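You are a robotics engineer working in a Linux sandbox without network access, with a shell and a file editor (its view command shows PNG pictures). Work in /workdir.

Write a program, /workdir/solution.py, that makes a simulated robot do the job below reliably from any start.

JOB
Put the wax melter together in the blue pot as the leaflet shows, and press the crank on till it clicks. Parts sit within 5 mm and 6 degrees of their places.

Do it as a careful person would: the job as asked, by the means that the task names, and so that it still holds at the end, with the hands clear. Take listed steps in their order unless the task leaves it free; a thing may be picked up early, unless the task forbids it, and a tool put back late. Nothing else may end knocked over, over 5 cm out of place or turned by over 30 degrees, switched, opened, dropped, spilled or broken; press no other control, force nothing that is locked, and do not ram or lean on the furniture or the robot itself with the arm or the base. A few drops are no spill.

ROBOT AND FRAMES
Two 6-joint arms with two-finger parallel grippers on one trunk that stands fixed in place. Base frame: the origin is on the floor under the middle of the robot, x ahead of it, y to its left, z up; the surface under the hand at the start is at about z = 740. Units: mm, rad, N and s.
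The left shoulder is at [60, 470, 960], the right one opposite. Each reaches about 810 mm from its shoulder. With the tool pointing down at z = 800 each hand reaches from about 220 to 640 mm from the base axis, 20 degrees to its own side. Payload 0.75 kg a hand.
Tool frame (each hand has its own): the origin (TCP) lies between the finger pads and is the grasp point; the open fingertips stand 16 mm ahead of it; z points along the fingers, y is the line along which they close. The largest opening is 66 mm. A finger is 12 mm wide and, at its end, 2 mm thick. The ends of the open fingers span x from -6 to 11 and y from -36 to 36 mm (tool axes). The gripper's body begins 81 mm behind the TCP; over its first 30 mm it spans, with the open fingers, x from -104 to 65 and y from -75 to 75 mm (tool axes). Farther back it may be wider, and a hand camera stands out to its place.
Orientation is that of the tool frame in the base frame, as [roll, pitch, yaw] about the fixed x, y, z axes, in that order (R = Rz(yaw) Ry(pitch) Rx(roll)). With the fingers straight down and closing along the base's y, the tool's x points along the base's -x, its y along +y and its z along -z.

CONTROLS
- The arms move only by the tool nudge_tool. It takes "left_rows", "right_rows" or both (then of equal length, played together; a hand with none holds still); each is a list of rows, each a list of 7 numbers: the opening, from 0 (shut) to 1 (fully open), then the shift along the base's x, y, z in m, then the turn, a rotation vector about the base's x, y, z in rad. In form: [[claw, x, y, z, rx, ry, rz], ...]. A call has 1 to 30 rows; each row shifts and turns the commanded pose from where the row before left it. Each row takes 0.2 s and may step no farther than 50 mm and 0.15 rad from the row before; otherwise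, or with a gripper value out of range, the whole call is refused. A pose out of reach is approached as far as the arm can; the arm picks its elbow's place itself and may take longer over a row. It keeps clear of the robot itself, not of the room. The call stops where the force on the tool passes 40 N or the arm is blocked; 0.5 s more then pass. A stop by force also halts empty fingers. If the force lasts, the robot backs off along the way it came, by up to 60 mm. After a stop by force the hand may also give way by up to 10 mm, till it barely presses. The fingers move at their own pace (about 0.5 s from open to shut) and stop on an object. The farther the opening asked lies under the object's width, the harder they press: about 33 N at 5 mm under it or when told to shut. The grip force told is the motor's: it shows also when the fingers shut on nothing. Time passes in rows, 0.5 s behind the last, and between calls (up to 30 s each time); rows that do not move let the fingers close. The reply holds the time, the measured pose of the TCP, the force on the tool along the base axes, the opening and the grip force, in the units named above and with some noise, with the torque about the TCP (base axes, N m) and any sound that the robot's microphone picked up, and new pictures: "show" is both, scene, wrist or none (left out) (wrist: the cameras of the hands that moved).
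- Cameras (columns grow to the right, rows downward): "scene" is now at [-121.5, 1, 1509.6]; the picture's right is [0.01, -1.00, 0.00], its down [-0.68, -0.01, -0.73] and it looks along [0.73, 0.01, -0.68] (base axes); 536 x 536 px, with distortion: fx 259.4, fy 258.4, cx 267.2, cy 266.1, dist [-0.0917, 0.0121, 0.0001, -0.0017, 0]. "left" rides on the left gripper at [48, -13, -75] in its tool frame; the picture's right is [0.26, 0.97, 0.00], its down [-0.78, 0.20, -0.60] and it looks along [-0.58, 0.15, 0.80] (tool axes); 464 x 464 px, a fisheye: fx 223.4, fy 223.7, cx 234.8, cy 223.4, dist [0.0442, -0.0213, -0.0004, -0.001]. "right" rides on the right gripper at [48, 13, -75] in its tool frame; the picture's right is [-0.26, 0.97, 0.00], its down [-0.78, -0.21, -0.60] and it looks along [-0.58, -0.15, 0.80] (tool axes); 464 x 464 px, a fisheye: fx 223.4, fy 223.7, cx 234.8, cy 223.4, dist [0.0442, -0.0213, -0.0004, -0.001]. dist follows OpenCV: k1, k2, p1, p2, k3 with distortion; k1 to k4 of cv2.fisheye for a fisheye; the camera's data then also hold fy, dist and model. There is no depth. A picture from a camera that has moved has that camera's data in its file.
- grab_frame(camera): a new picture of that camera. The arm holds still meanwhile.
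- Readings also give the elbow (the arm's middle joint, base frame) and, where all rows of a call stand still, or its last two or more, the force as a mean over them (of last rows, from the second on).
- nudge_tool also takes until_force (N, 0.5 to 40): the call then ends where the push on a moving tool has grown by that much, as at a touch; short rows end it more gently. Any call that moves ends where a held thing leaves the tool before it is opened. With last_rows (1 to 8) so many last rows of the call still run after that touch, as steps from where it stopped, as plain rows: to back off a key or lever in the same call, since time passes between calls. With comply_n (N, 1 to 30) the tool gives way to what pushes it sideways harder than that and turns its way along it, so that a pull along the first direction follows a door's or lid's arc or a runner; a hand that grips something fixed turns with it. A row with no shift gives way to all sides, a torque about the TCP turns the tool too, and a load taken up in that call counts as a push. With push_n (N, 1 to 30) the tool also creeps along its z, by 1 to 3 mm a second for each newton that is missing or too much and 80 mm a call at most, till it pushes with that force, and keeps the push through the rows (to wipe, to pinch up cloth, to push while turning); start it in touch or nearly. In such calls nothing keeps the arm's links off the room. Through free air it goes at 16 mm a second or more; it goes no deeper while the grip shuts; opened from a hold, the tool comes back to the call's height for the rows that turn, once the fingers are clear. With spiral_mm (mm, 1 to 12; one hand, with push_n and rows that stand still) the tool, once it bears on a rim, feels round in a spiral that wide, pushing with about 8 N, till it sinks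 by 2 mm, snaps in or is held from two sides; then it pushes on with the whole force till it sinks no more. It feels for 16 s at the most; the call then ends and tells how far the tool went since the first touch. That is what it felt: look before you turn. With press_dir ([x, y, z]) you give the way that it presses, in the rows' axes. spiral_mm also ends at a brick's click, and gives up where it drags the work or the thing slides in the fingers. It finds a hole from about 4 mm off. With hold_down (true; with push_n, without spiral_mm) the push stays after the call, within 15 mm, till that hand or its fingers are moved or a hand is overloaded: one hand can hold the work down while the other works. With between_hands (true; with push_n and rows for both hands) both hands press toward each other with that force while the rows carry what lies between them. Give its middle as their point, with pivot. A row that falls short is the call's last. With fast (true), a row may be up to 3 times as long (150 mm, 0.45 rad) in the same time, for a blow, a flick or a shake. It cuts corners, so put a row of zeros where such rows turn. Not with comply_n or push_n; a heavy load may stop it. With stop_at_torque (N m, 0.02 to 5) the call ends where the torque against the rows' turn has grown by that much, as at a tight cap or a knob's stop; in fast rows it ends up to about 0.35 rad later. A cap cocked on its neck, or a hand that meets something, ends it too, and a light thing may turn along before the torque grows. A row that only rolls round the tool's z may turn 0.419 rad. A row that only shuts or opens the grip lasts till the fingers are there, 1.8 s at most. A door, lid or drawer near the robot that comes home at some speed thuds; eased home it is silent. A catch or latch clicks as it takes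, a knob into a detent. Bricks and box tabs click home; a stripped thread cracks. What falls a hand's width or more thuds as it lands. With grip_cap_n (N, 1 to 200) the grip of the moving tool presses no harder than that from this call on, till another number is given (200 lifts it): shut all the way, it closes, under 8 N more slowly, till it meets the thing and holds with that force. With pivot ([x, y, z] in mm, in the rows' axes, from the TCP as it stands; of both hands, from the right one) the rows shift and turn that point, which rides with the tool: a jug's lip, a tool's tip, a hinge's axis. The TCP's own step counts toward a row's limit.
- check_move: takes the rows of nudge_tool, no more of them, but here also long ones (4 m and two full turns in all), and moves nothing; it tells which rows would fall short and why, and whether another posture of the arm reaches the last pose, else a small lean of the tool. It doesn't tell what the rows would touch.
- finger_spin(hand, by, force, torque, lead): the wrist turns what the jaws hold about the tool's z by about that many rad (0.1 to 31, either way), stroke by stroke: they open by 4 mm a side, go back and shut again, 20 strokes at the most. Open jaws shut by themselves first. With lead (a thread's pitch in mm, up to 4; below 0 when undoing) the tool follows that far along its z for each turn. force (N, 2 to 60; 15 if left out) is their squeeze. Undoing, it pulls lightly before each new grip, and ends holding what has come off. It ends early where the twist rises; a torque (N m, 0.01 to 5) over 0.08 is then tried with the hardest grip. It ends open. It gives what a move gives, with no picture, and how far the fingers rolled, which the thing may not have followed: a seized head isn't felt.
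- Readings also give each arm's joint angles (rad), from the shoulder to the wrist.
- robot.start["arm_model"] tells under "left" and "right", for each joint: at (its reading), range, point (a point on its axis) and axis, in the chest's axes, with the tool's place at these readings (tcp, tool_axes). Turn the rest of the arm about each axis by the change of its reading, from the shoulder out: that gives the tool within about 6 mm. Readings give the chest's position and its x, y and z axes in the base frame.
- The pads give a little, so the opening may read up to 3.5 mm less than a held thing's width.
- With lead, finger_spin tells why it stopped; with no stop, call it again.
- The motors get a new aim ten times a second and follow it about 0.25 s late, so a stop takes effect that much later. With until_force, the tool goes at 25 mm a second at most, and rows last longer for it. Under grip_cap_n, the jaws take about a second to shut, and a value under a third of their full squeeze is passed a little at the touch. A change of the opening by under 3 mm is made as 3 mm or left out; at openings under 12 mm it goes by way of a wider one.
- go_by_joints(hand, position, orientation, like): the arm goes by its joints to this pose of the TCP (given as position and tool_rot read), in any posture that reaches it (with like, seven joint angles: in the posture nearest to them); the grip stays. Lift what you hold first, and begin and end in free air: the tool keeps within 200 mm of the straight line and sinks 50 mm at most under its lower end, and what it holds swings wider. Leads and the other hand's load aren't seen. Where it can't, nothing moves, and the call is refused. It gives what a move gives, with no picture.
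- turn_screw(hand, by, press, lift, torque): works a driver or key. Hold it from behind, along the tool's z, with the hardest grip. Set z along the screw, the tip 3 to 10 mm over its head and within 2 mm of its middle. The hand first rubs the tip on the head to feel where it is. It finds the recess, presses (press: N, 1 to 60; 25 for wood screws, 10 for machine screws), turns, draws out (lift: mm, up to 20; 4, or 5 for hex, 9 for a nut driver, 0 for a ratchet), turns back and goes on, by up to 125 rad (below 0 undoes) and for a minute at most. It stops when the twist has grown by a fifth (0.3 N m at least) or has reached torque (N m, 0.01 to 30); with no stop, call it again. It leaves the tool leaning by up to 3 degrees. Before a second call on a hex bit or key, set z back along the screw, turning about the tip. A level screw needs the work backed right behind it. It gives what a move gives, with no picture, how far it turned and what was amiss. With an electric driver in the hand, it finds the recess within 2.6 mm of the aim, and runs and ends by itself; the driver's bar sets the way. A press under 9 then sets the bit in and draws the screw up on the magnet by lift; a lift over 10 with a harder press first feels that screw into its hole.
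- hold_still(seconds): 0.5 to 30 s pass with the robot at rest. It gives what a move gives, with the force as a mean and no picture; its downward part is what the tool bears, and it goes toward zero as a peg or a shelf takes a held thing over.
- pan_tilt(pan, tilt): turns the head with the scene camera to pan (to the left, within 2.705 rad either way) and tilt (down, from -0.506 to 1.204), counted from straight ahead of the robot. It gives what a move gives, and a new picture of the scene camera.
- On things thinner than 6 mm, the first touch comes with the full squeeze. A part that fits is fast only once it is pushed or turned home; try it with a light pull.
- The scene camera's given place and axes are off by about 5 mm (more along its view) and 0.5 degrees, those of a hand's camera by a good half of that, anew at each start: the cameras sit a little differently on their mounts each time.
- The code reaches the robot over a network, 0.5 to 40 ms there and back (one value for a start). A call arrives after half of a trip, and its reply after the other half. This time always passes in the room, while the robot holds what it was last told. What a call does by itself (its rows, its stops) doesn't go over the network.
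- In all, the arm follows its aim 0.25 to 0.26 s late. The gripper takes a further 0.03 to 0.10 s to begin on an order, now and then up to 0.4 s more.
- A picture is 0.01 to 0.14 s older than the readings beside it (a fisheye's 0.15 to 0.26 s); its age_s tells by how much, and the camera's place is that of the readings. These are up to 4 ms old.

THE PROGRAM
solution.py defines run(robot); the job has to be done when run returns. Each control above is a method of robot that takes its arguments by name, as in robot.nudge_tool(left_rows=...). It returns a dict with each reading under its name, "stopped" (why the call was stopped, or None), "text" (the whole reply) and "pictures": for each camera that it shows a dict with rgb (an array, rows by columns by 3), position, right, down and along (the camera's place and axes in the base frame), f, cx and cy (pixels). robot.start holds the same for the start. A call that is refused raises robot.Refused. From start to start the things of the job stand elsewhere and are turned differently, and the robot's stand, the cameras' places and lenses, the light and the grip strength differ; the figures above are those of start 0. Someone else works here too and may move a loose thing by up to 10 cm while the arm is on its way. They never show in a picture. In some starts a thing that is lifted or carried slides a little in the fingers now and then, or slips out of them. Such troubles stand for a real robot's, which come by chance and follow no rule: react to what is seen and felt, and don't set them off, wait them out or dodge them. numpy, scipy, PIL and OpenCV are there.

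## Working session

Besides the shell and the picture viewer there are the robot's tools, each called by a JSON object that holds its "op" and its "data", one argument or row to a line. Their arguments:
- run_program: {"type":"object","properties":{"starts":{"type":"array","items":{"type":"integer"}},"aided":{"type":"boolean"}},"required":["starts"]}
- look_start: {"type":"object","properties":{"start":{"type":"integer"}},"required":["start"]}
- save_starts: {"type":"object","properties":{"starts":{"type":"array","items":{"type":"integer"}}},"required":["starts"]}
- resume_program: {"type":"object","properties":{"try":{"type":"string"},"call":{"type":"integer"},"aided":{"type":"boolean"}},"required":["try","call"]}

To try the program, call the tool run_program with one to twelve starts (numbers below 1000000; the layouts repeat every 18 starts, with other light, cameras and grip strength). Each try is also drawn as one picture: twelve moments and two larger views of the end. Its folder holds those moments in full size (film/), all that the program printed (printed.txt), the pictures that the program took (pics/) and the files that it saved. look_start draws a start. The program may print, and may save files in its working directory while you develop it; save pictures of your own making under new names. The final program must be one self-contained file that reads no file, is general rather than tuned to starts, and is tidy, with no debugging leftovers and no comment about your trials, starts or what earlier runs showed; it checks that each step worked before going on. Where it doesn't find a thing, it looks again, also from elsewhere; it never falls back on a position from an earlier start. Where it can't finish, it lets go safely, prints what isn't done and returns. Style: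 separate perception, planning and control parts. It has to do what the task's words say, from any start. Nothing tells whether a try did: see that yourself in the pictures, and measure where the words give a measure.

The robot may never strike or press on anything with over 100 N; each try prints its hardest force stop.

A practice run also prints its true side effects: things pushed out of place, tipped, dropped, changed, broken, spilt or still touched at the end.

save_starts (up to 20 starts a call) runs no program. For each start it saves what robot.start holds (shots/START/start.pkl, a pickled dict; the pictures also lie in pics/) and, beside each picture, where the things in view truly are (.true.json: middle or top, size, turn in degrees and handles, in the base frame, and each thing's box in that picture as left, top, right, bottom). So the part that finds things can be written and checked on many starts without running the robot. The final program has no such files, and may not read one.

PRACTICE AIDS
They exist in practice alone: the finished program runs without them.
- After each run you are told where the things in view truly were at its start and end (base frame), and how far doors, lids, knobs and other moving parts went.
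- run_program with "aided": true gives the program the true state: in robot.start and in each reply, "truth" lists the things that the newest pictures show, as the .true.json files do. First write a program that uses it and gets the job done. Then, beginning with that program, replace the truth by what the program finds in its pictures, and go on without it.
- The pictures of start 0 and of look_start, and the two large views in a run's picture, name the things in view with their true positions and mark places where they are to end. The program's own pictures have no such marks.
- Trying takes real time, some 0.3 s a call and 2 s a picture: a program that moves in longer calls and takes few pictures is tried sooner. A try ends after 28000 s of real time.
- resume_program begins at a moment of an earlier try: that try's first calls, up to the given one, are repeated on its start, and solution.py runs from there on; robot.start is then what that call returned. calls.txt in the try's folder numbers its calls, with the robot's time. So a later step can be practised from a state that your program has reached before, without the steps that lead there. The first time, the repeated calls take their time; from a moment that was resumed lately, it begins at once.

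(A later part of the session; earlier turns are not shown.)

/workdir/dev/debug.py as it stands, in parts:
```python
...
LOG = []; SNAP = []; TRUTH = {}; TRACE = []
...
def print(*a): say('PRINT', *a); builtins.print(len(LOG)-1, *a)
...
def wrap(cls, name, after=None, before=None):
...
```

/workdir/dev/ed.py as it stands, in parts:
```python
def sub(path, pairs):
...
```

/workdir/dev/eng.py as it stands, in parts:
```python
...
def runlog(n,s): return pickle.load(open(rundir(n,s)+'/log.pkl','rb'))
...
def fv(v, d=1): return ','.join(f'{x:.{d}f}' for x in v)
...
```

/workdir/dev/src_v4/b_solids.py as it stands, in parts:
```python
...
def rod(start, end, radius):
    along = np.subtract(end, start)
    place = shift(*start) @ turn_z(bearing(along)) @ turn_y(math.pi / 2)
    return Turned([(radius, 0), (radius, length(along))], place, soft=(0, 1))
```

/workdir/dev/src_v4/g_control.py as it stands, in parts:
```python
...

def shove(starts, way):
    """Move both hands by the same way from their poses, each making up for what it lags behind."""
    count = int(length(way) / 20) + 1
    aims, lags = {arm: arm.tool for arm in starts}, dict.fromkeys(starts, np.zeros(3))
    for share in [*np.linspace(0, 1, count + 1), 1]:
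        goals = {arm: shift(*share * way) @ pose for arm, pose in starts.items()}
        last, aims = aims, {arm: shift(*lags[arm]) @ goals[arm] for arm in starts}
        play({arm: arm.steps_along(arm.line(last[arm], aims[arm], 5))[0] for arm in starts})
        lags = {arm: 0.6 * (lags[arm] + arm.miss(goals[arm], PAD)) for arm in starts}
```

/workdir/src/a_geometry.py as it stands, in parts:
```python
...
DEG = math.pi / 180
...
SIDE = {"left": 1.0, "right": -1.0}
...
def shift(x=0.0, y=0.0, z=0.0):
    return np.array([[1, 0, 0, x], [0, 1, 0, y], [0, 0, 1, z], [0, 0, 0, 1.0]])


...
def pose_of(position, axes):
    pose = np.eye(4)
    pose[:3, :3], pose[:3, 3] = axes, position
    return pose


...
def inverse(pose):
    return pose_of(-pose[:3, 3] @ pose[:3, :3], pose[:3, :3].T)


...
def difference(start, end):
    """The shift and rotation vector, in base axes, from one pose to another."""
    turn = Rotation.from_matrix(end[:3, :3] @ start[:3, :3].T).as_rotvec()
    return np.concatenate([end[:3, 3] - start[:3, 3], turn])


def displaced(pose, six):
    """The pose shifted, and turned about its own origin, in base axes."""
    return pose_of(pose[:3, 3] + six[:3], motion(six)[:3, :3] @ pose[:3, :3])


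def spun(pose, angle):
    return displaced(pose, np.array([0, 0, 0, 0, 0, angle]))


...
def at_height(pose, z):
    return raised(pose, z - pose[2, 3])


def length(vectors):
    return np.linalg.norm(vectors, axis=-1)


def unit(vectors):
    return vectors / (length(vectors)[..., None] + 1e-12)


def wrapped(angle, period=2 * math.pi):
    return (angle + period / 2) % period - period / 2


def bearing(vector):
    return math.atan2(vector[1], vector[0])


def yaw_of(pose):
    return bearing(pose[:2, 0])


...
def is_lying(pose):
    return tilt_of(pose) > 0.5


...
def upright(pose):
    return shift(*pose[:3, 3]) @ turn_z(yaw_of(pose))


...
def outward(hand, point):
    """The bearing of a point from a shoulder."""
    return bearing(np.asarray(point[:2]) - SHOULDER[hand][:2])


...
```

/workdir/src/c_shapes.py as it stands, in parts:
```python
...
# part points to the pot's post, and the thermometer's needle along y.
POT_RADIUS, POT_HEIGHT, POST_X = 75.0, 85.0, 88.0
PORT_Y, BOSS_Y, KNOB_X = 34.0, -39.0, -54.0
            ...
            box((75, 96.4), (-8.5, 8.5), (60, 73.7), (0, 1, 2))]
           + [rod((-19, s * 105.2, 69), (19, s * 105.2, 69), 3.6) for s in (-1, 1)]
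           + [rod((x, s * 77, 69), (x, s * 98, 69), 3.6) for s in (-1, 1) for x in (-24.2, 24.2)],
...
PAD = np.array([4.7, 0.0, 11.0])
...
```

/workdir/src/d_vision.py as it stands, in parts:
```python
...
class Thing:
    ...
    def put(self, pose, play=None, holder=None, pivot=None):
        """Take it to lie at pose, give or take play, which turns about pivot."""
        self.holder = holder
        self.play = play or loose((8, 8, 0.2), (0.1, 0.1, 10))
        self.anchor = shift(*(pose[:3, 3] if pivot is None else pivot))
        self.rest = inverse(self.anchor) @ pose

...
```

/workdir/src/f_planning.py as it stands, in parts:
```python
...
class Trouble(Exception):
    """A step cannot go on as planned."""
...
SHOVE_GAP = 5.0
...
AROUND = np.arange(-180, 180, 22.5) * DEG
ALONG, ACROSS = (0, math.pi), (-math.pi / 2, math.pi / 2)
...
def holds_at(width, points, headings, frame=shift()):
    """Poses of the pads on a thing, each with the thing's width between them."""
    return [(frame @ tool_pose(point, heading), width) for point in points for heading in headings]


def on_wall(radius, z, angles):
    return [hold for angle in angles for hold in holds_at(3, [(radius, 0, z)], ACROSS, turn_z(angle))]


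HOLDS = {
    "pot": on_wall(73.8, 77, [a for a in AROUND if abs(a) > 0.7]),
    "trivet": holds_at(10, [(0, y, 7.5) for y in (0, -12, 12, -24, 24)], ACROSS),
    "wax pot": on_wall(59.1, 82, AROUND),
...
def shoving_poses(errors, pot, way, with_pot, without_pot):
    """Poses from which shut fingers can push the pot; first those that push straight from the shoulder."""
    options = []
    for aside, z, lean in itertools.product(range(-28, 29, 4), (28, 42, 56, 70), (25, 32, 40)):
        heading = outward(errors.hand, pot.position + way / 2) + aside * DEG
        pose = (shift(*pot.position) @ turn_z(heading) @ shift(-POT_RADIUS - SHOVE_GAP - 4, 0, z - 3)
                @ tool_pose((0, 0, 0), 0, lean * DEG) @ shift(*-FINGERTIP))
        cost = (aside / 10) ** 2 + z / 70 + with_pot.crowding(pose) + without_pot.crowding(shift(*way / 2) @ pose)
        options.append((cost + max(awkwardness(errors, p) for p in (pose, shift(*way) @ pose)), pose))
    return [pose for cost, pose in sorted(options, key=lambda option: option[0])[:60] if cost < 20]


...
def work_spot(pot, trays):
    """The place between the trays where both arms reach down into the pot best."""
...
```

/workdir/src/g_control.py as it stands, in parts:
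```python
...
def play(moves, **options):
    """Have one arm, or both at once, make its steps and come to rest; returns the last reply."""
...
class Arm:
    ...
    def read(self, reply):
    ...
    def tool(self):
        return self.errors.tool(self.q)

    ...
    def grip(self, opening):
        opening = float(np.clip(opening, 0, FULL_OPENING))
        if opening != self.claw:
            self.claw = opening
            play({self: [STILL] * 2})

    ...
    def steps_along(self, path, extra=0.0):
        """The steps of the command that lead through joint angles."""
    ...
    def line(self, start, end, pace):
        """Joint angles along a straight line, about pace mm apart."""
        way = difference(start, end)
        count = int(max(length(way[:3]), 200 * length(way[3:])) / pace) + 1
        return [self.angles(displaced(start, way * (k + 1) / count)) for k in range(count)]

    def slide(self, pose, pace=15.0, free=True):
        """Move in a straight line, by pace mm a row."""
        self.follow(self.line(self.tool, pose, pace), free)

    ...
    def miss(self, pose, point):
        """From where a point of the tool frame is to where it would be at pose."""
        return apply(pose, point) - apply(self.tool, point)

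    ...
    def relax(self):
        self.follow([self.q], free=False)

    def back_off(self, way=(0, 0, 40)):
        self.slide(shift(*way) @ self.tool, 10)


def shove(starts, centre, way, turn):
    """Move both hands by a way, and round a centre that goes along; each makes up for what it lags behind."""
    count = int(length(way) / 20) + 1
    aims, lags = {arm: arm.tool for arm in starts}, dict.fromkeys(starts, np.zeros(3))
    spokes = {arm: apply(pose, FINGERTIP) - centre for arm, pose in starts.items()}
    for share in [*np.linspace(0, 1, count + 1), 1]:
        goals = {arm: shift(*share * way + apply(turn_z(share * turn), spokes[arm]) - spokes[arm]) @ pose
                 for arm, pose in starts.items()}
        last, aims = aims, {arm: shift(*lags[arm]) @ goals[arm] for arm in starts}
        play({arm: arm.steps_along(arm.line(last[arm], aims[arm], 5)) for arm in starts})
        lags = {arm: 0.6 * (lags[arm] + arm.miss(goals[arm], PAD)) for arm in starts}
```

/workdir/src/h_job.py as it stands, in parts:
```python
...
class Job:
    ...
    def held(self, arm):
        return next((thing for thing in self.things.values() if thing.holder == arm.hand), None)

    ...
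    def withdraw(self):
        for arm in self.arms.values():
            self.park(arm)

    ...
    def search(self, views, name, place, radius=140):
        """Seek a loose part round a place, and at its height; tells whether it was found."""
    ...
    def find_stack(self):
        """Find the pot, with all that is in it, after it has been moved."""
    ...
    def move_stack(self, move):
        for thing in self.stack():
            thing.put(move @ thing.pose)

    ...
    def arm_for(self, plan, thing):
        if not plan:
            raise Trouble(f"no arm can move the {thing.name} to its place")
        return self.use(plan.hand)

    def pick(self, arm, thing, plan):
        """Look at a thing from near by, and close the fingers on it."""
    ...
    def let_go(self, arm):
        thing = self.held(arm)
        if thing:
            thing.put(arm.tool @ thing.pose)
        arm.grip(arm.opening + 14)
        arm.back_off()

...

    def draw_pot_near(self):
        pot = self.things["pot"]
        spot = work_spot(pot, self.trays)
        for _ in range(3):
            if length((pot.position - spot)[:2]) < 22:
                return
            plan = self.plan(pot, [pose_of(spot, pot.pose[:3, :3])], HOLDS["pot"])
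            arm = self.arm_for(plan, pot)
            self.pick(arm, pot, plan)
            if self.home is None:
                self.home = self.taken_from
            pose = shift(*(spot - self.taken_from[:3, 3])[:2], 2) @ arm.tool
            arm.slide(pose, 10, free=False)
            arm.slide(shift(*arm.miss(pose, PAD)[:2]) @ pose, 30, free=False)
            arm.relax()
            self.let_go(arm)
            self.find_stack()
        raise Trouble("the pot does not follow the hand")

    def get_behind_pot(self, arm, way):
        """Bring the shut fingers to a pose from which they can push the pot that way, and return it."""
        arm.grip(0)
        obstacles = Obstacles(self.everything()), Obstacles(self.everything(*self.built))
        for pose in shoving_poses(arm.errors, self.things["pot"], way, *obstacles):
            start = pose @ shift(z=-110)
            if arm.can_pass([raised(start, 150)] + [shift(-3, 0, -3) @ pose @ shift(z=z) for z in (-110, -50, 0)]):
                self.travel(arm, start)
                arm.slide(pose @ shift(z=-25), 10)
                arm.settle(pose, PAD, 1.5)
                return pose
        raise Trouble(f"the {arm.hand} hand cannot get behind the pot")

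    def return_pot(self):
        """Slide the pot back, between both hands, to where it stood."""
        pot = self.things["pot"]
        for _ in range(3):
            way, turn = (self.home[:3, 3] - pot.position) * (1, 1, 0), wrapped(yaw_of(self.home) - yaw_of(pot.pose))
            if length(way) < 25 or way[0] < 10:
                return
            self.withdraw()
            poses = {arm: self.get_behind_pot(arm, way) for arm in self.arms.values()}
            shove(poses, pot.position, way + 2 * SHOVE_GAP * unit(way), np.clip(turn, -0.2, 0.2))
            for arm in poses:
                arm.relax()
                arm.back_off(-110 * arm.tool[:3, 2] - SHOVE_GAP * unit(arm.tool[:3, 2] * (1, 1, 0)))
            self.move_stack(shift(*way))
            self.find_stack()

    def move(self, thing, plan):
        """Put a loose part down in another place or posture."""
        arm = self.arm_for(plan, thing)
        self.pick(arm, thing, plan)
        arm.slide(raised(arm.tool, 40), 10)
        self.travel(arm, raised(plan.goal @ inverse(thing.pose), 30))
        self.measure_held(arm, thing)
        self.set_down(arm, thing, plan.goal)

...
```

```bash
cd /workdir/dev && cat > t15.py <<'E'
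from eng import *
import re
for n in map(int,sys.argv[1:]):
  for d in sorted(glob.glob(f'/workdir/runs/{n:03d}_*')):
    s=d.split('start')[-1]; LOG,SNAP=runlog(n,s); tr=open(d+'/trace.txt').read().split('\n')
    c=[i for i,l in enumerate(tr) if 'SHOVE' in l]
    if len(c)!=2: continue
    num=lambda t: np.array(list(map(float,t.split(','))))
    pots=[(i,num(re.search(r'\((\S+) y(\S+)',l)[1]),float(re.search(r'\((\S+) y(\S+)',l)[2])) for i,l in enumerate(tr) if 'see pot' in l]
    a=[p for p in pots if p[0]<c[0]][-1]; b=pots[-1]
    both=[l.split() for l in tr if ' both ' in l]
    if not both: continue
    way=num(tr[c[0]].split('way ')[-1].split()[0])
    ang=lambda w,p: [round(wrapped(bearing(num(w[k])-p)-bearing(-way))/DEG) for k in (3,7)]
    F=np.array([[*num(w[5])[:2],*num(w[9])[:2]] for w in both[2:-1]]).mean(0)
    print(n,s,'way',fv(way[:2],0),'contacts',ang(both[0],a[1]),'>',ang(both[-1],b[1]),'post',round(wrapped(a[2]-bearing(-way)/DEG,360)),'turn',round(wrapped(b[2]-a[2],360)),'z',round(num(both[0][3])[2]),round(num(both[0][7])[2]),'F',fv(F,0))
E
python3 t15.py 10 11 12 15
```

```text
10 18 way 100,25 contacts [-57, 40] > [-61, 47] post 93 turn -5 z 809 781 F -8,10,-10,-11
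10 20 way 167,-98 contacts [-10, 83] > [-15, 88] post 125 turn -11 z 809 780 F -9,13,-5,-5
10 22 way 164,9 contacts [-51, 55] > [-63, 67] post 148 turn -2 z 809 807 F -10,12,-10,-12
10 24 way 167,-20 contacts [-47, 54] > [-53, 59] post -84 turn 9 z 780 806 F -11,13,-8,-10
10 25 way 153,23 contacts [-65, 49] > [-70, 57] post 169 turn 6 z 793 792 F -8,10,-10,-10
10 27 way 154,-8 contacts [-33, 51] > [-37, 55] post 94 turn 5 z 779 780 F -10,10,-8,-8
10 29 way 159,8 contacts [-59, 57] > [-77, 75] post 28 turn -6 z 807 810 F -14,16,-10,-14
10 30 way 50,-9 contacts [-33, 76] > [-41, 81] post -157 turn -4 z 778 793 F -11,12,-7,-6
10 31 way 174,-11 contacts [-42, 47] > [-45, 49] post 169 turn 0 z 807 779 F -9,9,-9,-9
10 32 way 154,-13 contacts [-52, 48] > [-59, 47] post -10 turn 10 z 778 808 F -8,12,-7,-10
10 33 way 125,-1 contacts [-62, 56] > [-66, 60] post 176 turn 1 z 791 792 F -9,10,-10,-8
11 20 way 171,-47 contacts [-35, 66] > [-42, 72] post 105 turn -10 z 808 781 F -9,13,-9,-8
11 24 way 167,-12 contacts [-49, 51] > [-57, 58] post -92 turn 14 z 780 808 F -10,12,-8,-9
11 26 way 165,-44 contacts [-38, 64] > [-45, 69] post -166 turn -21 z 806 792 F -11,13,-9,-7
11 29 way 154,9 contacts [-58, 61] > [-81, 82] post 31 turn -13 z 809 795 F -14,16,-10,-14
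11 34 way 155,-54 contacts [-33, 90] > [-37, 94] post -151 turn -2 z 792 807 F -10,11,-7,-5
11 35 way 149,-47 contacts [-29, 80] > [-38, 88] post -149 turn -6 z 796 795 F -10,14,-8,-9
11 37 way 162,-3 contacts [-48, 54] > [-53, 58] post 140 turn 0 z 809 806 F -8,10,-8,-9
11 39 way 122,-77 contacts [-39, 83] > [-62, 103] post -5 turn 7 z 792 810 F -8,15,-8,-9
11 41 way 176,-11 contacts [-51, 55] > [-55, 61] post 1 turn 3 z 782 782 F -10,12,-11,-12
12 27 way 160,-9 contacts [-34, 52] > [-38, 57] post 94 turn 5 z 778 777 F -10,11,-9,-9
12 42 way 172,-21 contacts [-46, 55] > [-53, 61] post -86 turn 10 z 780 808 F -11,12,-7,-8
12 43 way 152,23 contacts [-69, 45] > [-77, 51] post 167 turn 0 z 793 793 F -8,9,-10,-11
12 44 way 170,-55 contacts [-38, 67] > [-46, 75] post -162 turn -3 z 791 791 F -13,17,-9,-9
12 45 way 152,-1 contacts [-41, 48] > [-44, 51] post 89 turn -14 z 793 779 F -9,10,-9,-9
12 47 way 170,16 contacts [-41, 55] > [-46, 61] post 24 turn -9 z 809 808 F -10,11,-9,-10
12 48 way 162,-7 contacts [-35, 46] > [-39, 49] post -150 turn -6 z 807 807 F -9,10,-9,-9
12 50 way 164,-27 contacts [-44, 62] > [-50, 69] post 6 turn 2 z 779 776 F -9,12,-8,-11
12 51 way 135,-7 contacts [-55, 60] > [-61, 66] post -177 turn 0 z 794 792 F -8,10,-8,-9
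12 54 way 197,45 contacts [-59, 38] > [-67, 50] post 92 turn -9 z 810 782 F -9,9,-11,-12
15 46 way 178,-1 contacts [-44, 76] > [-76, 91] post 47 turn -24 z 808 806 F -12,16,-7,-13
15 49 way 181,-12 contacts [-58, 47] > [-61, 63] post 170 turn 12 z 792 793 F -9,11,-9,-11
15 55 way 157,-3 contacts [-44, 54] > [-45, 60] post 139 turn 6 z 807 806 F -8,11,-8,-10
```

```bash
cd /workdir/dev && cat ed.py && python3 - <<'E'
from ed import sub
sub('src/g_control.py',[(('def shove(starts','for arm in starts}\n@@END'),'')]) if 0 else None
s=open('/workdir/src/g_control.py').read()
i=s.index('def shove(')
s=s[:i]+'''def shove(starts, way):
    """Move both hands together by a way; each makes up for what it lags behind."""
    count = int(length(way) / 20) + 1
    aims, lags = {arm: arm.tool for arm in starts}, dict.fromkeys(starts, np.zeros(3))
    for share in [*np.linspace(0, 1, count + 1), 1]:
        goals = {arm: shift(*share * way) @ pose for arm, pose in starts.items()}
        last, aims = aims, {arm: shift(*lags[arm]) @ goals[arm] for arm in starts}
        play({arm: arm.steps_along(arm.line(last[arm], aims[arm], 5)) for arm in starts})
        lags = {arm: 0.6 * (lags[arm] + arm.miss(goals[arm], PAD)) for arm in starts}
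'''
open('/workdir/src/g_control.py','w').write(s)
sub('src/f_planning.py',[('''    "pot": on_wall(73.8, 77, [a for a in AROUND if abs(a) > 0.7]),
''',''),
('''HOLDS = {
    "trivet"''','''RIM_HOLDS = on_wall(73.8, 77, [a for a in AROUND if abs(a) > 0.7])
HANDLE_HOLDS = holds_at(7.5, [(0, y, 68) for y in (-HANDLE_Y, HANDLE_Y)], ALONG)
HOLDS = {
    "trivet"'''),
('''    for aside, z, lean in itertools.product(range(-28, 29, 4), (28, 42, 56, 70), (25, 32, 40)):
        heading = outward(errors.hand, pot.position + way / 2) + aside * DEG
''','''    for aside, z, lean in itertools.product(range(-28, 29, 4), (28, 42, 56, 70), (25, 32, 40)):
        heading = outward(errors.hand, pot.position + way / 2) + (aside + 4 * SIDE[errors.hand]) * DEG
''')])
sub('src/c_shapes.py',[('POT_RADIUS, POT_HEIGHT, POST_X = 75.0, 85.0, 88.0','POT_RADIUS, POT_HEIGHT, POST_X, HANDLE_Y = 75.0, 85.0, 88.0, 105.2'),
('rod((-19, s * 105.2, 69), (19, s * 105.2, 69), 3.6)','rod((-19, s * HANDLE_Y, 69), (19, s * HANDLE_Y, 69), 3.6)')])
s=open('/workdir/src/h_job.py').read()
i=s.index('    def draw_pot_near'); j=s.index('    def get_behind_pot')
s=s[:i]+'''    def drag_pot(self, goal, holds):
        """Take hold of the pot and slide it, with all that is in it, toward a pose."""
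        pot = self.things["pot"]
        plan = self.plan(pot, [goal], holds)
        arm = self.arm_for(plan, pot)
        self.pick(arm, pot, plan)
        if self.home is None:
            self.home = self.taken_from
        move = upright(goal) @ inverse(upright(self.taken_from))
        pose = at_height(move @ arm.tool, arm.tool[2, 3] + 2)
        arm.slide(pose, 10, free=False)
        arm.slide(shift(*arm.miss(pose, PAD)[:2]) @ pose, 30, free=False)
        arm.relax()
        pot.put(self.taken_from)
        self.move_stack(move)
        self.let_go(arm)
        self.find_stack()

    def draw_pot_near(self):
        pot = self.things["pot"]
        spot = work_spot(pot, self.trays)
        for _ in range(3):
            if length((pot.position - spot)[:2]) < 22:
                return
            self.drag_pot(pose_of(spot, pot.pose[:3, :3]), RIM_HOLDS)
        raise Trouble("the pot does not follow the hand")

'''+s[j:]
i=s.index('    def return_pot'); j=s.index('    def move(self')
s=s[:i]+'''    def shove_pot(self, way):
        """Push the pot away from the robot with both hands."""
        self.withdraw()
        poses = {arm: self.get_behind_pot(arm, way) for arm in self.arms.values()}
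        shove(poses, way + 2 * SHOVE_GAP * unit(way))
        for arm in poses:
            arm.relax()
            arm.back_off(-110 * arm.tool[:3, 2] - SHOVE_GAP * unit(arm.tool[:3, 2] * (1, 1, 0)))
        self.move_stack(shift(*way))
        self.find_stack()

    def return_pot(self):
        """Bring the pot back to where and how it stood."""
        pot = self.things["pot"]
        for _ in range(4):
            way, turn = (self.home[:3, 3] - pot.position) * (1, 1, 0), wrapped(yaw_of(self.home) - yaw_of(pot.pose))
            if length(way) > 30 and way[0] > 10:
                self.shove_pot(way)
            elif abs(turn) > 22 * DEG:
                self.drag_pot(spun(pot.pose, turn), HANDLE_HOLDS)

'''+s[j:]
open('/workdir/src/h_job.py','w').write(s)
E
cat mock.py | head -70; tail -30 ../runs/015_start46/calls.txt | cut -c1-150 | head -12
```

```text
def sub(path, pairs):
    path='/workdir/'+path
    s=open(path).read()
    for a,b in pairs:
        if isinstance(a,tuple):
            i=s.index(a[0]); j=s.index(a[1],i) if a[1] else len(s); s=s[:i]+b+s[j:]
        else:
            assert s.count(a)==1,(path,a,s.count(a)); s=s.replace(a,b)
    open(path,'w').write(s)
# flow + planning test with stubbed perception
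import eng,json
from eng import *
G=eng.__dict__
class Rob:
    class Refused(Exception): pass
    def __init__(s,n):
        s.start=pickle.load(open(f'/workdir/shots/{n}/start.pkl','rb')); s.C={}; s.n=0; s.rows=0; s.pics=0; s.w=dict(left=66,right=66)
        for h in SIDE: s.C[h]=forward_kinematics(h,inverse_kinematics(h,read_tool(s.start,h))-np.array([0,14,6,0,1,0])/1000)
        s.q={h:inverse_kinematics(h,read_tool(s.start,h)) for h in SIDE}
    def nudge_tool(s,show=None,**k):
        o=dict(s.start); s.n+=1; s.pics+=bool(show)
        for h in SIDE:
            for r in k.get(h+'_rows',[]):
                s.rows+=1; s.C[h]=displaced(s.C[h],np.array(r[1:])*[1000,1000,1000,1,1,1]); s.w[h]=max(r[0]*66,s.width)
                c=inverse_kinematics(h,s.C[h])
                if c is None: print('   OUT OF REACH',s.n); continue
                s.q[h]=np.clip(s.q[h],c-lead_at(h,c,1),c-lead_at(h,c,-1))
                if abs(c[5])>3.05 or c[4]>2.2 or c[1]>1.25 or abs(c[3])>2.5: print('   LIMIT',s.n,c)
            T=forward_kinematics(h,s.q[h]); o[h+'_position']=T[:3,3]; o[h+'_tool_rot']=Rotation.from_matrix(T[:3,:3]).as_euler('xyz'); o[h+'_gripper_width']=s.w[h]
        o['stopped']=None; o['text']='snap'; return o
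    def grab_frame(s,**k): s.pics+=1; return s.start
    def check_move(s,**k): return dict(text="")
    pan_tilt=grab_frame; width=0
for f in ('track','track_held','likeness'): G[f]=lambda *a:1.0
for f in ('track_stack','track_lean','read_dial','has_strayed'): G[f]=lambda *a:False
def survey(s):
    for a in s.arms.values(): s.park(a)
    T={}
    for f in glob.glob(f'/workdir/shots/{N}/**/*.true.json',recursive=True):
        d=json.load(open(f)); d=d if isinstance(d,list) else d.get('things',d)
        for t in d: T[t['name']]=t
    for n,t in true_things(T.values()).items():
        if t.name=='tray': s.trays.append(t)
        else: s.things[t.name]=t
    s.trays.sort(key=lambda t:-t.position[1])
    c=s.things['crank']
    if is_lying(c.pose): c.put(shift(*T['crank']['centre'][:2],753)@turn_z(np.random.RandomState(N).uniform(0,6.28))@turn_x(88*DEG*(1 if N%2 else -1))@shift(26,0,-18))
Job.survey=survey
Job.find_part=lambda s,n: None
Job.find_stack=lambda s: s.views_toward(s.things["pot"].position+(0,0,60))
op=Job.pick
def pick(s,arm,t,g): s.robot.width=g.width; return op(s,arm,t,g)
Job.pick=pick
pl=Job.arm_for
def arm_for(s,p,t):
    r=pl(s,p,t); OUT.append(f'{t.name[:4]} {r.hand[0]} {p.cost:.1f}/{180-tilt_of(p.grasp)/DEG:.0f}'); return r
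Job.arm_for=arm_for
for N in map(int,sys.argv[1:]):
    r=Rob(N); j=Job(r); OUT=[]; t0=time.time()
    try: j.work(); j.withdraw()
    except Trouble as e: print('TROUBLE',e)
    print(N,r.n,r.rows,r.pics,'%.0fs'%(time.time()-t0),' | '.join(OUT),flush=True)
429 710.0 s nudge_tool
430 710.3 s check_move
431 714.5 s nudge_tool
432 717.0 s nudge_tool
433 718.3 s nudge_tool
434 719.3 s nudge_tool
435 720.2 s nudge_tool
436 721.7 s nudge_tool
437 723.7 s nudge_tool
438 725.2 s nudge_tool
439 726.9 s nudge_tool
440 728.7 s nudge_tool
```

```bash
cd /workdir/dev && cat probe1.py; cat ../build.sh; ls ../runs | grep 013; cat t14.py
```

```text
# ---- practice: map the body, and drop things on purpose to get pictures of them lying
def work(s):
    rng = np.random.RandomState(int(abs(s.robot.start['pictures']['scene']['position'][0]) * 1000) % 99991)
    s.survey()
    s.withdraw()
    arm, out = s.arms['right'], []
    for k in range(25):
        p = (rng.uniform(130, 270), rng.uniform(-260, 60), 1040)
        pose = tool_pose(p, outward('right', p) + rng.uniform(-1.2, 0.5), rng.uniform(0, 0.8)) @ turn_z(rng.choice([0, 0, rng.uniform(-2, 2)]))
        d = difference(forward_kinematics('right', arm.command), pose) / (1000, 1000, 1000, 1, 1, 1)
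        r = s.robot.check_move(right_rows=[[1.0, *map(float, d)]] + [[1.0, 0, 0, -0.01, 0, 0, 0]] * 28)
        out.append((pose, r['text']))
    pickle.dump(out, open('body.pkl', 'wb'))
    for name in ('thermometer', 'stirrer'):
        thing = s.things[name]
        plan = s.plan(thing, [thing.pose], HOLDS[name])
        arm = s.arm_for(plan, thing)
        try: s.pick(arm, thing, plan)
        except Trouble: s.pick(arm, thing, s.plan(thing, [thing.pose], HOLDS[name]))
        arm.slide(raised(arm.tool, rng.uniform(36, 50)), 9)
        a = rng.uniform(0, 6.28); r = rng.choice([5, 8, 20])
        arm.slide(shift(r * math.cos(a), r * math.sin(a)) @ arm.tool, 9)
        s.let_go(arm)
        views = s.views_toward(np.append(thing.position[:2], TRAY_Z)); snap(views, 'drop')
        say('dropped', name, TRUTH.get(TN.get(name, name)))
    views = s.views_toward(np.append(s.trays[1].position[:2], TRAY_Z)); snap(views, 'drop')
Job.work = work
#!/bin/bash
# ./build.sh -> with tracing ; ./build.sh final -> clean
cd /workdir
if [ "$1" = final ]; then cat src/*.py > solution.py; else cat src/*.py dev/debug.py $@ > solution.py; fi
python3 -c "import solution" && wc -l solution.py; rm -rf __pycache__
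013_start0
013_start12
013_start2
013_start4
013_start7
013_start9
# dropped stalked parts: all candidates with features
from eng import *
name=sys.argv[1]; OUT=[]
for s in map(int,sys.argv[2:]):
    LOG,SNAP=runlog(13,s); D=[x for x in SNAP if x[0]=='drop']
    for g in ((D[2:4] if name=='stirrer' else D[:2])+D[4:6],):
        V,T=group_views(13,s,LOG,g); old=next(t for t in T if t.name==name); T=[t for t in T if t.name not in STALKED]; t0=time.time()
        tr=truth_at(LOG,g[-1][1],name); R=[]
        for p in POSTURES[name]:
            for pose in likely_poses(V,name,raised(p,TRAY_Z),old.position,140,T):
                t=Thing(name,pose)
                if is_lying(pose): track_lean(V,t,T,t.middle,9,20)
                sc=track(V,t,T); O=outlines_of(V,[t],T)
                R.append((sc,length(apply(t.pose,t.middle)-tr['centre']),tilt_of(t.pose)/DEG,[edge_scores(o,np.zeros((1,3)))[0] for o in O],[o.weight.sum() for o in O],paint_scores(V,t,T,np.zeros((1,3)))[0]))
        R.sort(key=lambda r:-r[0]); b=min(R,key=lambda r:r[1]+abs(r[2]-tr['tilt'])); print(s,'tilt',tr['tilt'],'%.0fs'%(time.time()-t0))
        for r in R[:3]+[b]*(b not in R[:3]): print('   %.2f off %.0f tilt %.0f'%r[:3],fv(r[3],2),fv(r[4],0),'p %.2f'%r[5],flush=True)
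```

```bash
cd /workdir/dev && cat > probe2.py <<'E'

# ---- practice: let things go on purpose, to exercise the recovery
CASES = {(502,-67): dict(stirrer='lift', turn=25), (478,-15): dict(strainer='way', stopper='way', turn=-25), (529,-20): dict(thermometer='lift', crank='lift'),
         (497,-23): dict(stopper='end', strainer='end', turn=25), (505,-27): dict(crank='way', trivet='lift', turn=-25), (447,8): dict(stirrer='lift', thermometer='lift'),
         (559,-75): dict(thermometer='way', turn=25), (553,-33): dict(stirrer='way', crank='end')}
CASE = {}
def _init(s, r, robot):
    c = TRUTH['water pot']['centre']; CASE.update(CASES[min(CASES, key=lambda k: math.hypot(k[0]-c[0], k[1]-c[1]))]); print(CASE)
wrap(Job, '__init__', _init)
RNG = np.random.RandomState(5)
_travel = Job.travel
def travel(s, arm, pose):
    t = s.held(arm)
    how = CASE.pop(t.name, None) if t and not is_lying(s.taken_from) else None
    if not how: return _travel(s, arm, pose)
    a = RNG.uniform(0, 6.28) + s.home[0, 3]
    if how == 'lift': arm.slide(shift(7 * math.cos(a), 7 * math.sin(a)) @ arm.tool, 9)
    if how == 'way': _travel(s, arm, displaced(arm.tool, difference(arm.tool, pose) * 0.3))
    if how == 'end': _travel(s, arm, shift(9 * math.cos(a), 9 * math.sin(a)) @ pose)
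    arm.grip(arm.opening + 14); arm.back_off(); arm.grip(0)
    raise Trouble(f'INJECTED {t.name} {how}')
Job.travel = travel
_return = Job.return_pot
def return_pot(s):
    s.home = spun(s.home, 1.3 * CASE.pop('turn', 0) * DEG); return _return(s)
Job.return_pot = return_pot
E
python3 mock.py 10 && cd .. && ./build.sh dev/probe2.py
```

```text
10 326 1720 59 8s pot l 2.8/0 | triv l 1.7/0 | wax  l 2.8/0 | stir r 0.9/0 | lid r 1.6/0 | stra l 4.1/8 | stop l 3.1/4 | stop r 0.1/0 | ther r 2.1/0 | cran r 3.1/0
2071 solution.py
```

{"op": "run_program", "data": {
  "starts": [56,57,58,59,60,61,62,63],
  "aided": true
}}

```text
start 56: the program ran to its end; ended at 359 s after 179 calls; force stops 0; side effects: none; picture: runs/016_start56/film.png
truly, at the start (base frame, mm): water pot middle [502.0, -67.0, 807.0], turned -179.0 degrees; trivet middle [377.0, 223.0, 751.0], turned -95.0 degrees; wax pot middle [520.0, 275.0, 791.0], turned -95.0 degrees; stirrer middle [343.0, -265.0, 820.0], turned -90.0 degrees; melter lid middle [482.0, -276.0, 766.0], turned -90.0 degrees; wax strainer middle [532.0, 160.0, 760.0], turned -95.0 degrees; stopper middle [372.0, 334.0, 755.0], turned -95.0 degrees; dial thermometer middle [343.0, -356.0, 784.0], turned -90.0 degrees; crank middle [506.0, -395.0, 753.0], turned -41.0 degrees; stirrer block middle [343.0, -295.0, 760.0], turned -90.0 degrees; lid tray middle [438.0, -311.0, 746.0], turned -90.0 degrees; pot tray middle [449.0, 245.0, 746.0], turned -95.0 degrees
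truly, at the end (base frame, mm): water pot middle [339.0, -18.0, 807.0], turned -178.0 degrees; wax pot middle [339.0, -8.0, 807.0], turned -116.0 degrees; stirrer middle [401.0, -313.0, 768.0], turned -125.0 degrees; melter lid middle [482.0, -276.0, 766.0], turned -90.0 degrees; wax strainer middle [532.0, 160.0, 760.0], turned -95.0 degrees; stopper middle [372.0, 334.0, 755.0], turned -95.0 degrees; dial thermometer middle [343.0, -357.0, 784.0], turned -90.0 degrees; crank middle [506.0, -395.0, 753.0], turned -41.0 degrees; stirrer block middle [342.0, -296.0, 760.0], turned -90.0 degrees; lid tray middle [438.0, -311.0, 746.0], turned -90.0 degrees; pot tray middle [449.0, 245.0, 746.0], turned -95.0 degrees
0 {'stirrer': 'lift', 'turn': 25}
162 Trouble: INJECTED stirrer lift
178 Trouble: no arm can move the stirrer to its place
178 Trouble: no arm can move the stirrer to its place
178 Trouble: no arm can move the stirrer to its place
178 Trouble: no arm can move the stirrer to its place
178 Trouble: no arm can move the stirrer to its place
178 Stopped, as no arm can move the stirrer to its place. Not put in: stirrer, lid, strainer, stopper, thermometer, crank
179 clock 359.0 cpu 416 wall 1269

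start 57: the program ran to its end; ended at 935 s after 539 calls; force stops 0; side effects: none; picture: runs/016_start57/film.png
truly, at the start (base frame, mm): water pot middle [478.0, -15.0, 807.0], turned 67.0 degrees; trivet middle [370.0, 259.0, 751.0], turned -96.0 degrees; wax pot middle [513.0, 309.0, 791.0], turned -96.0 degrees; stirrer middle [343.0, -265.0, 820.0], turned -93.0 degrees; melter lid middle [481.0, -282.0, 766.0], turned -93.0 degrees; wax strainer middle [488.0, 199.0, 760.0], turned 138.0 degrees; stopper middle [366.0, 370.0, 755.0], turned -96.0 degrees; dial thermometer middle [339.0, -356.0, 784.0], turned -93.0 degrees; crank middle [465.0, -377.0, 753.0], turned -130.0 degrees; stirrer block middle [342.0, -295.0, 760.0], turned -93.0 degrees; pot tray middle [442.0, 280.0, 746.0], turned -96.0 degrees; lid tray middle [436.0, -315.0, 746.0], turned -93.0 degrees
truly, at the end (base frame, mm): water pot middle [484.0, -19.0, 807.0], turned 37.0 degrees; trivet middle [490.0, -30.0, 752.0], turned -143.0 degrees; wax pot middle [490.0, -29.0, 807.0], turned 166.0 degrees; melter lid middle [480.0, -15.0, 870.0], turned 37.0 degrees; wax strainer middle [464.0, -51.0, 855.0], turned -8.0 degrees; stopper middle [464.0, -50.0, 874.0], turned 111.0 degrees; dial thermometer middle [522.0, -7.0, 848.0], turned 38.0 degrees; crank middle [508.0, -51.0, 914.0], turned 38.0 degrees; stirrer block middle [341.0, -296.0, 760.0], turned -93.0 degrees; lid tray middle [436.0, -315.0, 746.0], turned -93.0 degrees; pot tray middle [442.0, 280.0, 746.0], turned -96.0 degrees
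0 {'strainer': 'way', 'stopper': 'way', 'turn': -25}
233 Trouble: the strainer is no longer where it was
257 Trouble: INJECTED strainer way
312 Trouble: INJECTED stopper way
379 Trouble: the thermometer has turned
474 ! ['heard: snap']
539 clock 934.8 cpu 109 wall 1059

start 58: the program ran to its end; ended at 1737 s after 538 calls; force stops 0; side effects: none; picture: runs/016_start58/film.png
truly, at the start (base frame, mm): water pot middle [529.0, -20.0, 807.0], turned -113.0 degrees; trivet middle [379.0, 241.0, 751.0], turned -89.0 degrees; wax pot middle [517.0, 307.0, 791.0], turned -89.0 degrees; stirrer middle [353.0, -265.0, 820.0], turned -90.0 degrees; melter lid middle [492.0, -275.0, 766.0], turned -90.0 degrees; wax strainer middle [526.0, 167.0, 760.0], turned 151.0 degrees; stopper middle [363.0, 351.0, 755.0], turned -89.0 degrees; dial thermometer middle [353.0, -356.0, 784.0], turned -90.0 degrees; crank middle [524.0, -388.0, 753.0], turned -111.0 degrees; stirrer block middle [353.0, -295.0, 760.0], turned -90.0 degrees; pot tray middle [449.0, 270.0, 746.0], turned -89.0 degrees; lid tray middle [448.0, -310.0, 746.0], turned -90.0 degrees
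truly, at the end (base frame, mm): water pot middle [364.0, -25.0, 807.0], turned -112.0 degrees; wax pot middle [354.0, -22.0, 807.0], turned -154.0 degrees; melter lid middle [372.0, -30.0, 870.0], turned -111.0 degrees; wax strainer middle [368.0, 8.0, 855.0], turned 61.0 degrees; stopper middle [368.0, 8.0, 874.0], turned -179.0 degrees; dial thermometer middle [498.0, -560.0, 755.0], turned 63.0 degrees; crank middle [524.0, -388.0, 753.0], turned -111.0 degrees; stirrer block middle [353.0, -294.0, 760.0], turned -89.0 degrees; lid tray middle [448.0, -310.0, 746.0], turned -90.0 degrees; pot tray middle [449.0, 270.0, 746.0], turned -89.0 degrees
0 {'thermometer': 'lift', 'crank': 'lift'}
321 ! ['heard: thud, thud']
323 Trouble: INJECTED thermometer lift
369 Trouble: the thermometer is nowhere to be seen
411 Trouble: the thermometer is nowhere to be seen
453 Trouble: the thermometer is nowhere to be seen
495 Trouble: the thermometer is nowhere to be seen
537 Trouble: the thermometer is nowhere to be seen
537 Stopped, as the thermometer is nowhere to be seen. Not put in: thermometer, crank
538 clock 1736.9 cpu 1665 wall 3500

start 59: the program ran to its end; ended at 1133 s after 604 calls; force stops 0; side effects: none; picture: runs/016_start59/film.png
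truly, at the start (base frame, mm): water pot middle [497.0, -23.0, 807.0], turned 89.0 degrees; trivet middle [374.0, 243.0, 751.0], turned -101.0 degrees; wax pot middle [522.0, 281.0, 791.0], turned -101.0 degrees; stirrer middle [344.0, -262.0, 820.0], turned -93.0 degrees; melter lid middle [482.0, -278.0, 766.0], turned -93.0 degrees; wax strainer middle [522.0, 164.0, 760.0], turned -101.0 degrees; stopper middle [380.0, 354.0, 755.0], turned -101.0 degrees; dial thermometer middle [340.0, -353.0, 784.0], turned -93.0 degrees; crank middle [465.0, -389.0, 753.0], turned 157.0 degrees; stirrer block middle [343.0, -292.0, 760.0], turned -93.0 degrees; pot tray middle [448.0, 258.0, 746.0], turned -101.0 degrees; lid tray middle [437.0, -311.0, 746.0], turned -93.0 degrees
truly, at the end (base frame, mm): water pot middle [487.0, -31.0, 807.0], turned 113.0 degrees; trivet middle [499.0, -27.0, 752.0], turned -67.0 degrees; wax pot middle [498.0, -26.0, 807.0], turned -125.0 degrees; melter lid middle [481.0, -32.0, 870.0], turned 112.0 degrees; wax strainer middle [510.0, -56.0, 855.0], turned -144.0 degrees; stopper middle [510.0, -55.0, 874.0], turned 133.0 degrees; dial thermometer middle [485.0, 11.0, 848.0], turned 112.0 degrees; crank middle [524.0, -14.0, 914.0], turned 113.0 degrees; stirrer block middle [342.0, -293.0, 760.0], turned -93.0 degrees; lid tray middle [437.0, -311.0, 746.0], turned -93.0 degrees; pot tray middle [448.0, 258.0, 746.0], turned -101.0 degrees
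0 {'stopper': 'end', 'strainer': 'end', 'turn': 25}
175 lowered stirrer False off 3.5,5.3,6.7,1.2,-0.7,0.0
184 lowered stirrer False off 2.2,4.4,4.3,1.0,-0.6,0.1
264 Trouble: INJECTED strainer end
289 Trouble: INJECTED stopper end
297 Trouble: the stopper sits askew
312 Trouble: the stopper is not between the fingers
517 ! ['heard: snap']
604 clock 1133.4 cpu 196 wall 1467

start 60: the program ran to its end; ended at 902 s after 529 calls; force stops 0; side effects: none; picture: runs/016_start60/film.png
truly, at the start (base frame, mm): water pot middle [505.0, -27.0, 807.0], turned 2.0 degrees; trivet middle [397.0, 203.0, 751.0], turned -89.0 degrees; wax pot middle [534.0, 270.0, 791.0], turned -89.0 degrees; stirrer middle [342.0, -286.0, 820.0], turned -84.0 degrees; melter lid middle [481.0, -282.0, 766.0], turned -84.0 degrees; wax strainer middle [597.0, 153.0, 760.0], turned -10.0 degrees; stopper middle [380.0, 313.0, 755.0], turned -89.0 degrees; dial thermometer middle [352.0, -377.0, 784.0], turned -84.0 degrees; crank middle [507.0, -390.0, 762.0], turned -84.0 degrees; pot tray middle [467.0, 233.0, 746.0], turned -89.0 degrees; stirrer block middle [345.0, -316.0, 760.0], turned -84.0 degrees; lid tray middle [441.0, -322.0, 746.0], turned -84.0 degrees
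truly, at the end (base frame, mm): water pot middle [514.0, -20.0, 807.0], turned -26.0 degrees; trivet middle [510.0, -31.0, 752.0], turned -27.0 degrees; wax pot middle [509.0, -31.0, 807.0], turned -113.0 degrees; melter lid middle [517.0, -14.0, 870.0], turned -26.0 degrees; wax strainer middle [479.0, -18.0, 855.0], turned -14.0 degrees; stopper middle [479.0, -18.0, 874.0], turned -94.0 degrees; dial thermometer middle [543.0, -48.0, 848.0], turned -26.0 degrees; crank middle [497.0, -56.0, 914.0], turned -26.0 degrees; stirrer block middle [345.0, -317.0, 760.0], turned -84.0 degrees; lid tray middle [441.0, -322.0, 746.0], turned -84.0 degrees; pot tray middle [467.0, 233.0, 746.0], turned -89.0 degrees
0 {'crank': 'way', 'trivet': 'lift', 'turn': -25}
93 Trouble: INJECTED trivet lift
390 Trouble: INJECTED crank way
460 ! ['heard: snap']
529 clock 902.2 cpu 88 wall 988

start 61: the program ran to its end; ended at 499 s after 220 calls; force stops 0; side effects: melt stirrer on the floor; picture: runs/016_start61/film.png
truly, at the start (base frame, mm): water pot middle [447.0, 8.0, 807.0], turned -94.0 degrees; trivet middle [327.0, 241.0, 751.0], turned -91.0 degrees; wax pot middle [466.0, 302.0, 791.0], turned -91.0 degrees; stirrer middle [299.0, -276.0, 820.0], turned -87.0 degrees; melter lid middle [438.0, -279.0, 766.0], turned -87.0 degrees; wax strainer middle [442.0, 185.0, 760.0], turned -106.0 degrees; stopper middle [314.0, 351.0, 755.0], turned -91.0 degrees; dial thermometer middle [304.0, -367.0, 784.0], turned -87.0 degrees; crank middle [488.0, -395.0, 753.0], turned 176.0 degrees; stirrer block middle [300.0, -306.0, 760.0], turned -87.0 degrees; lid tray middle [396.0, -316.0, 746.0], turned -87.0 degrees; pot tray middle [398.0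, 268.0, 746.0], turned -91.0 degrees; melter leaflet middle [708.0, 13.0, 873.0], turned -91.0 degrees
truly, at the end (base frame, mm): water pot middle [305.0, -12.0, 807.0], turned -91.0 degrees; wax pot middle [296.0, -12.0, 808.0], turned -114.0 degrees; melter lid middle [438.0, -279.0, 766.0], turned -87.0 degrees; wax strainer middle [442.0, 185.0, 760.0], turned -106.0 degrees; stopper middle [314.0, 351.0, 755.0], turned -91.0 degrees; dial thermometer middle [304.0, -368.0, 784.0], turned -86.0 degrees; crank middle [488.0, -395.0, 753.0], turned 176.0 degrees; stirrer block middle [299.0, -307.0, 760.0], turned -86.0 degrees; lid tray middle [396.0, -316.0, 746.0], turned -87.0 degrees; pot tray middle [398.0, 268.0, 746.0], turned -91.0 degrees
0 {'stirrer': 'lift', 'thermometer': 'lift'}
54 Trouble: the pot is no longer where it was
180 ! ['heard: thud, thud']
180 Trouble: INJECTED stirrer lift
219 Trouble: no arm can move the stirrer to its place
219 Trouble: no arm can move the stirrer to its place
219 Trouble: no arm can move the stirrer to its place
219 Trouble: no arm can move the stirrer to its place
219 Trouble: no arm can move the stirrer to its place
219 Stopped, as no arm can move the stirrer to its place. Not put in: stirrer, lid, strainer, stopper, thermometer, crank
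220 clock 499.4 cpu 788 wall 1975

start 62: the program ran to its end; ended at 1387 s after 483 calls; force stops 0; side effects: none; picture: runs/016_start62/film.png
truly, at the start (base frame, mm): water pot middle [559.0, -75.0, 807.0], turned -85.0 degrees; trivet middle [438.0, 166.0, 751.0], turned -85.0 degrees; wax pot middle [569.0, 243.0, 791.0], turned -85.0 degrees; stirrer middle [388.0, -327.0, 820.0], turned -88.0 degrees; melter lid middle [527.0, -334.0, 766.0], turned -88.0 degrees; wax strainer middle [582.0, 111.0, 760.0], turned 128.0 degrees; stopper middle [413.0, 275.0, 755.0], turned -85.0 degrees; dial thermometer middle [391.0, -418.0, 784.0], turned -88.0 degrees; crank middle [545.0, -443.0, 762.0], turned -88.0 degrees; stirrer block middle [389.0, -357.0, 760.0], turned -88.0 degrees; lid tray middle [484.0, -370.0, 746.0], turned -88.0 degrees; pot tray middle [505.0, 201.0, 746.0], turned -85.0 degrees
truly, at the end (base frame, mm): water pot middle [387.0, -28.0, 807.0], turned -94.0 degrees; wax pot middle [377.0, -28.0, 807.0], turned -179.0 degrees; stirrer middle [377.0, -28.0, 835.0], turned -93.0 degrees; melter lid middle [397.0, -28.0, 870.0], turned -93.0 degrees; wax strainer middle [380.0, 7.0, 855.0], turned 79.0 degrees; stopper middle [380.0, 6.0, 874.0], turned -156.0 degrees; dial thermometer middle [415.0, -561.0, 776.0], turned 117.0 degrees; crank middle [545.0, -443.0, 762.0], turned -88.0 degrees; stirrer block middle [388.0, -358.0, 760.0], turned -89.0 degrees; lid tray middle [484.0, -370.0, 746.0], turned -88.0 degrees
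0 {'thermometer': 'way', 'turn': 25}
320 ! ['heard: thud, thud, thud']
322 Trouble: INJECTED thermometer way
368 Trouble: the thermometer is nowhere to be seen
410 Trouble: the thermometer is nowhere to be seen
422 Trouble: the thermometer is no longer where it was
452 Trouble: the thermometer is no longer where it was
482 Trouble: the thermometer is no longer where it was
482 Stopped, as the thermometer is no longer where it was. Not put in: thermometer, crank
483 clock 1387.4 cpu 1233 wall 2835

start 63: the program ran to its end; ended at 490 s after 209 calls; force stops 0; side effects: none; picture: runs/016_start63/film.png
truly, at the start (base frame, mm): water pot middle [553.0, -33.0, 807.0], turned -178.0 degrees; trivet middle [436.0, 210.0, 751.0], turned -91.0 degrees; wax pot middle [576.0, 272.0, 791.0], turned -91.0 degrees; stirrer middle [403.0, -265.0, 820.0], turned -90.0 degrees; melter lid middle [542.0, -275.0, 766.0], turned -90.0 degrees; wax strainer middle [596.0, 158.0, 760.0], turned -91.0 degrees; stopper middle [423.0, 321.0, 755.0], turned -91.0 degrees; dial thermometer middle [404.0, -356.0, 784.0], turned -90.0 degrees; crank middle [571.0, -384.0, 753.0], turned -116.0 degrees; pot tray middle [507.0, 237.0, 746.0], turned -91.0 degrees; stirrer block middle [403.0, -295.0, 760.0], turned -90.0 degrees; lid tray middle [498.0, -310.0, 746.0], turned -90.0 degrees
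truly, at the end (base frame, mm): water pot middle [396.0, -30.0, 807.0], turned -179.0 degrees; wax pot middle [397.0, -21.0, 807.0], turned -179.0 degrees; stirrer middle [399.0, -155.0, 789.0], turned -173.0 degrees; melter lid middle [542.0, -275.0, 766.0], turned -90.0 degrees; wax strainer middle [596.0, 158.0, 760.0], turned -91.0 degrees; stopper middle [423.0, 321.0, 755.0], turned -91.0 degrees; dial thermometer middle [404.0, -356.0, 784.0], turned -90.0 degrees; crank middle [571.0, -384.0, 753.0], turned -116.0 degrees; stirrer block middle [403.0, -297.0, 760.0], turned -90.0 degrees; lid tray middle [498.0, -310.0, 746.0], turned -90.0 degrees; pot tray middle [507.0, 237.0, 746.0], turned -91.0 degrees
0 {'stirrer': 'way', 'crank': 'end'}
169 Trouble: INJECTED stirrer way
208 Trouble: no arm can move the stirrer to its place
208 Trouble: no arm can move the stirrer to its place
208 Trouble: no arm can move the stirrer to its place
208 Trouble: no arm can move the stirrer to its place
208 Trouble: no arm can move the stirrer to its place
208 Stopped, as no arm can move the stirrer to its place. Not put in: stirrer, lid, strainer, stopper, thermometer, crank
209 clock 489.8 cpu 699 wall 1850
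```

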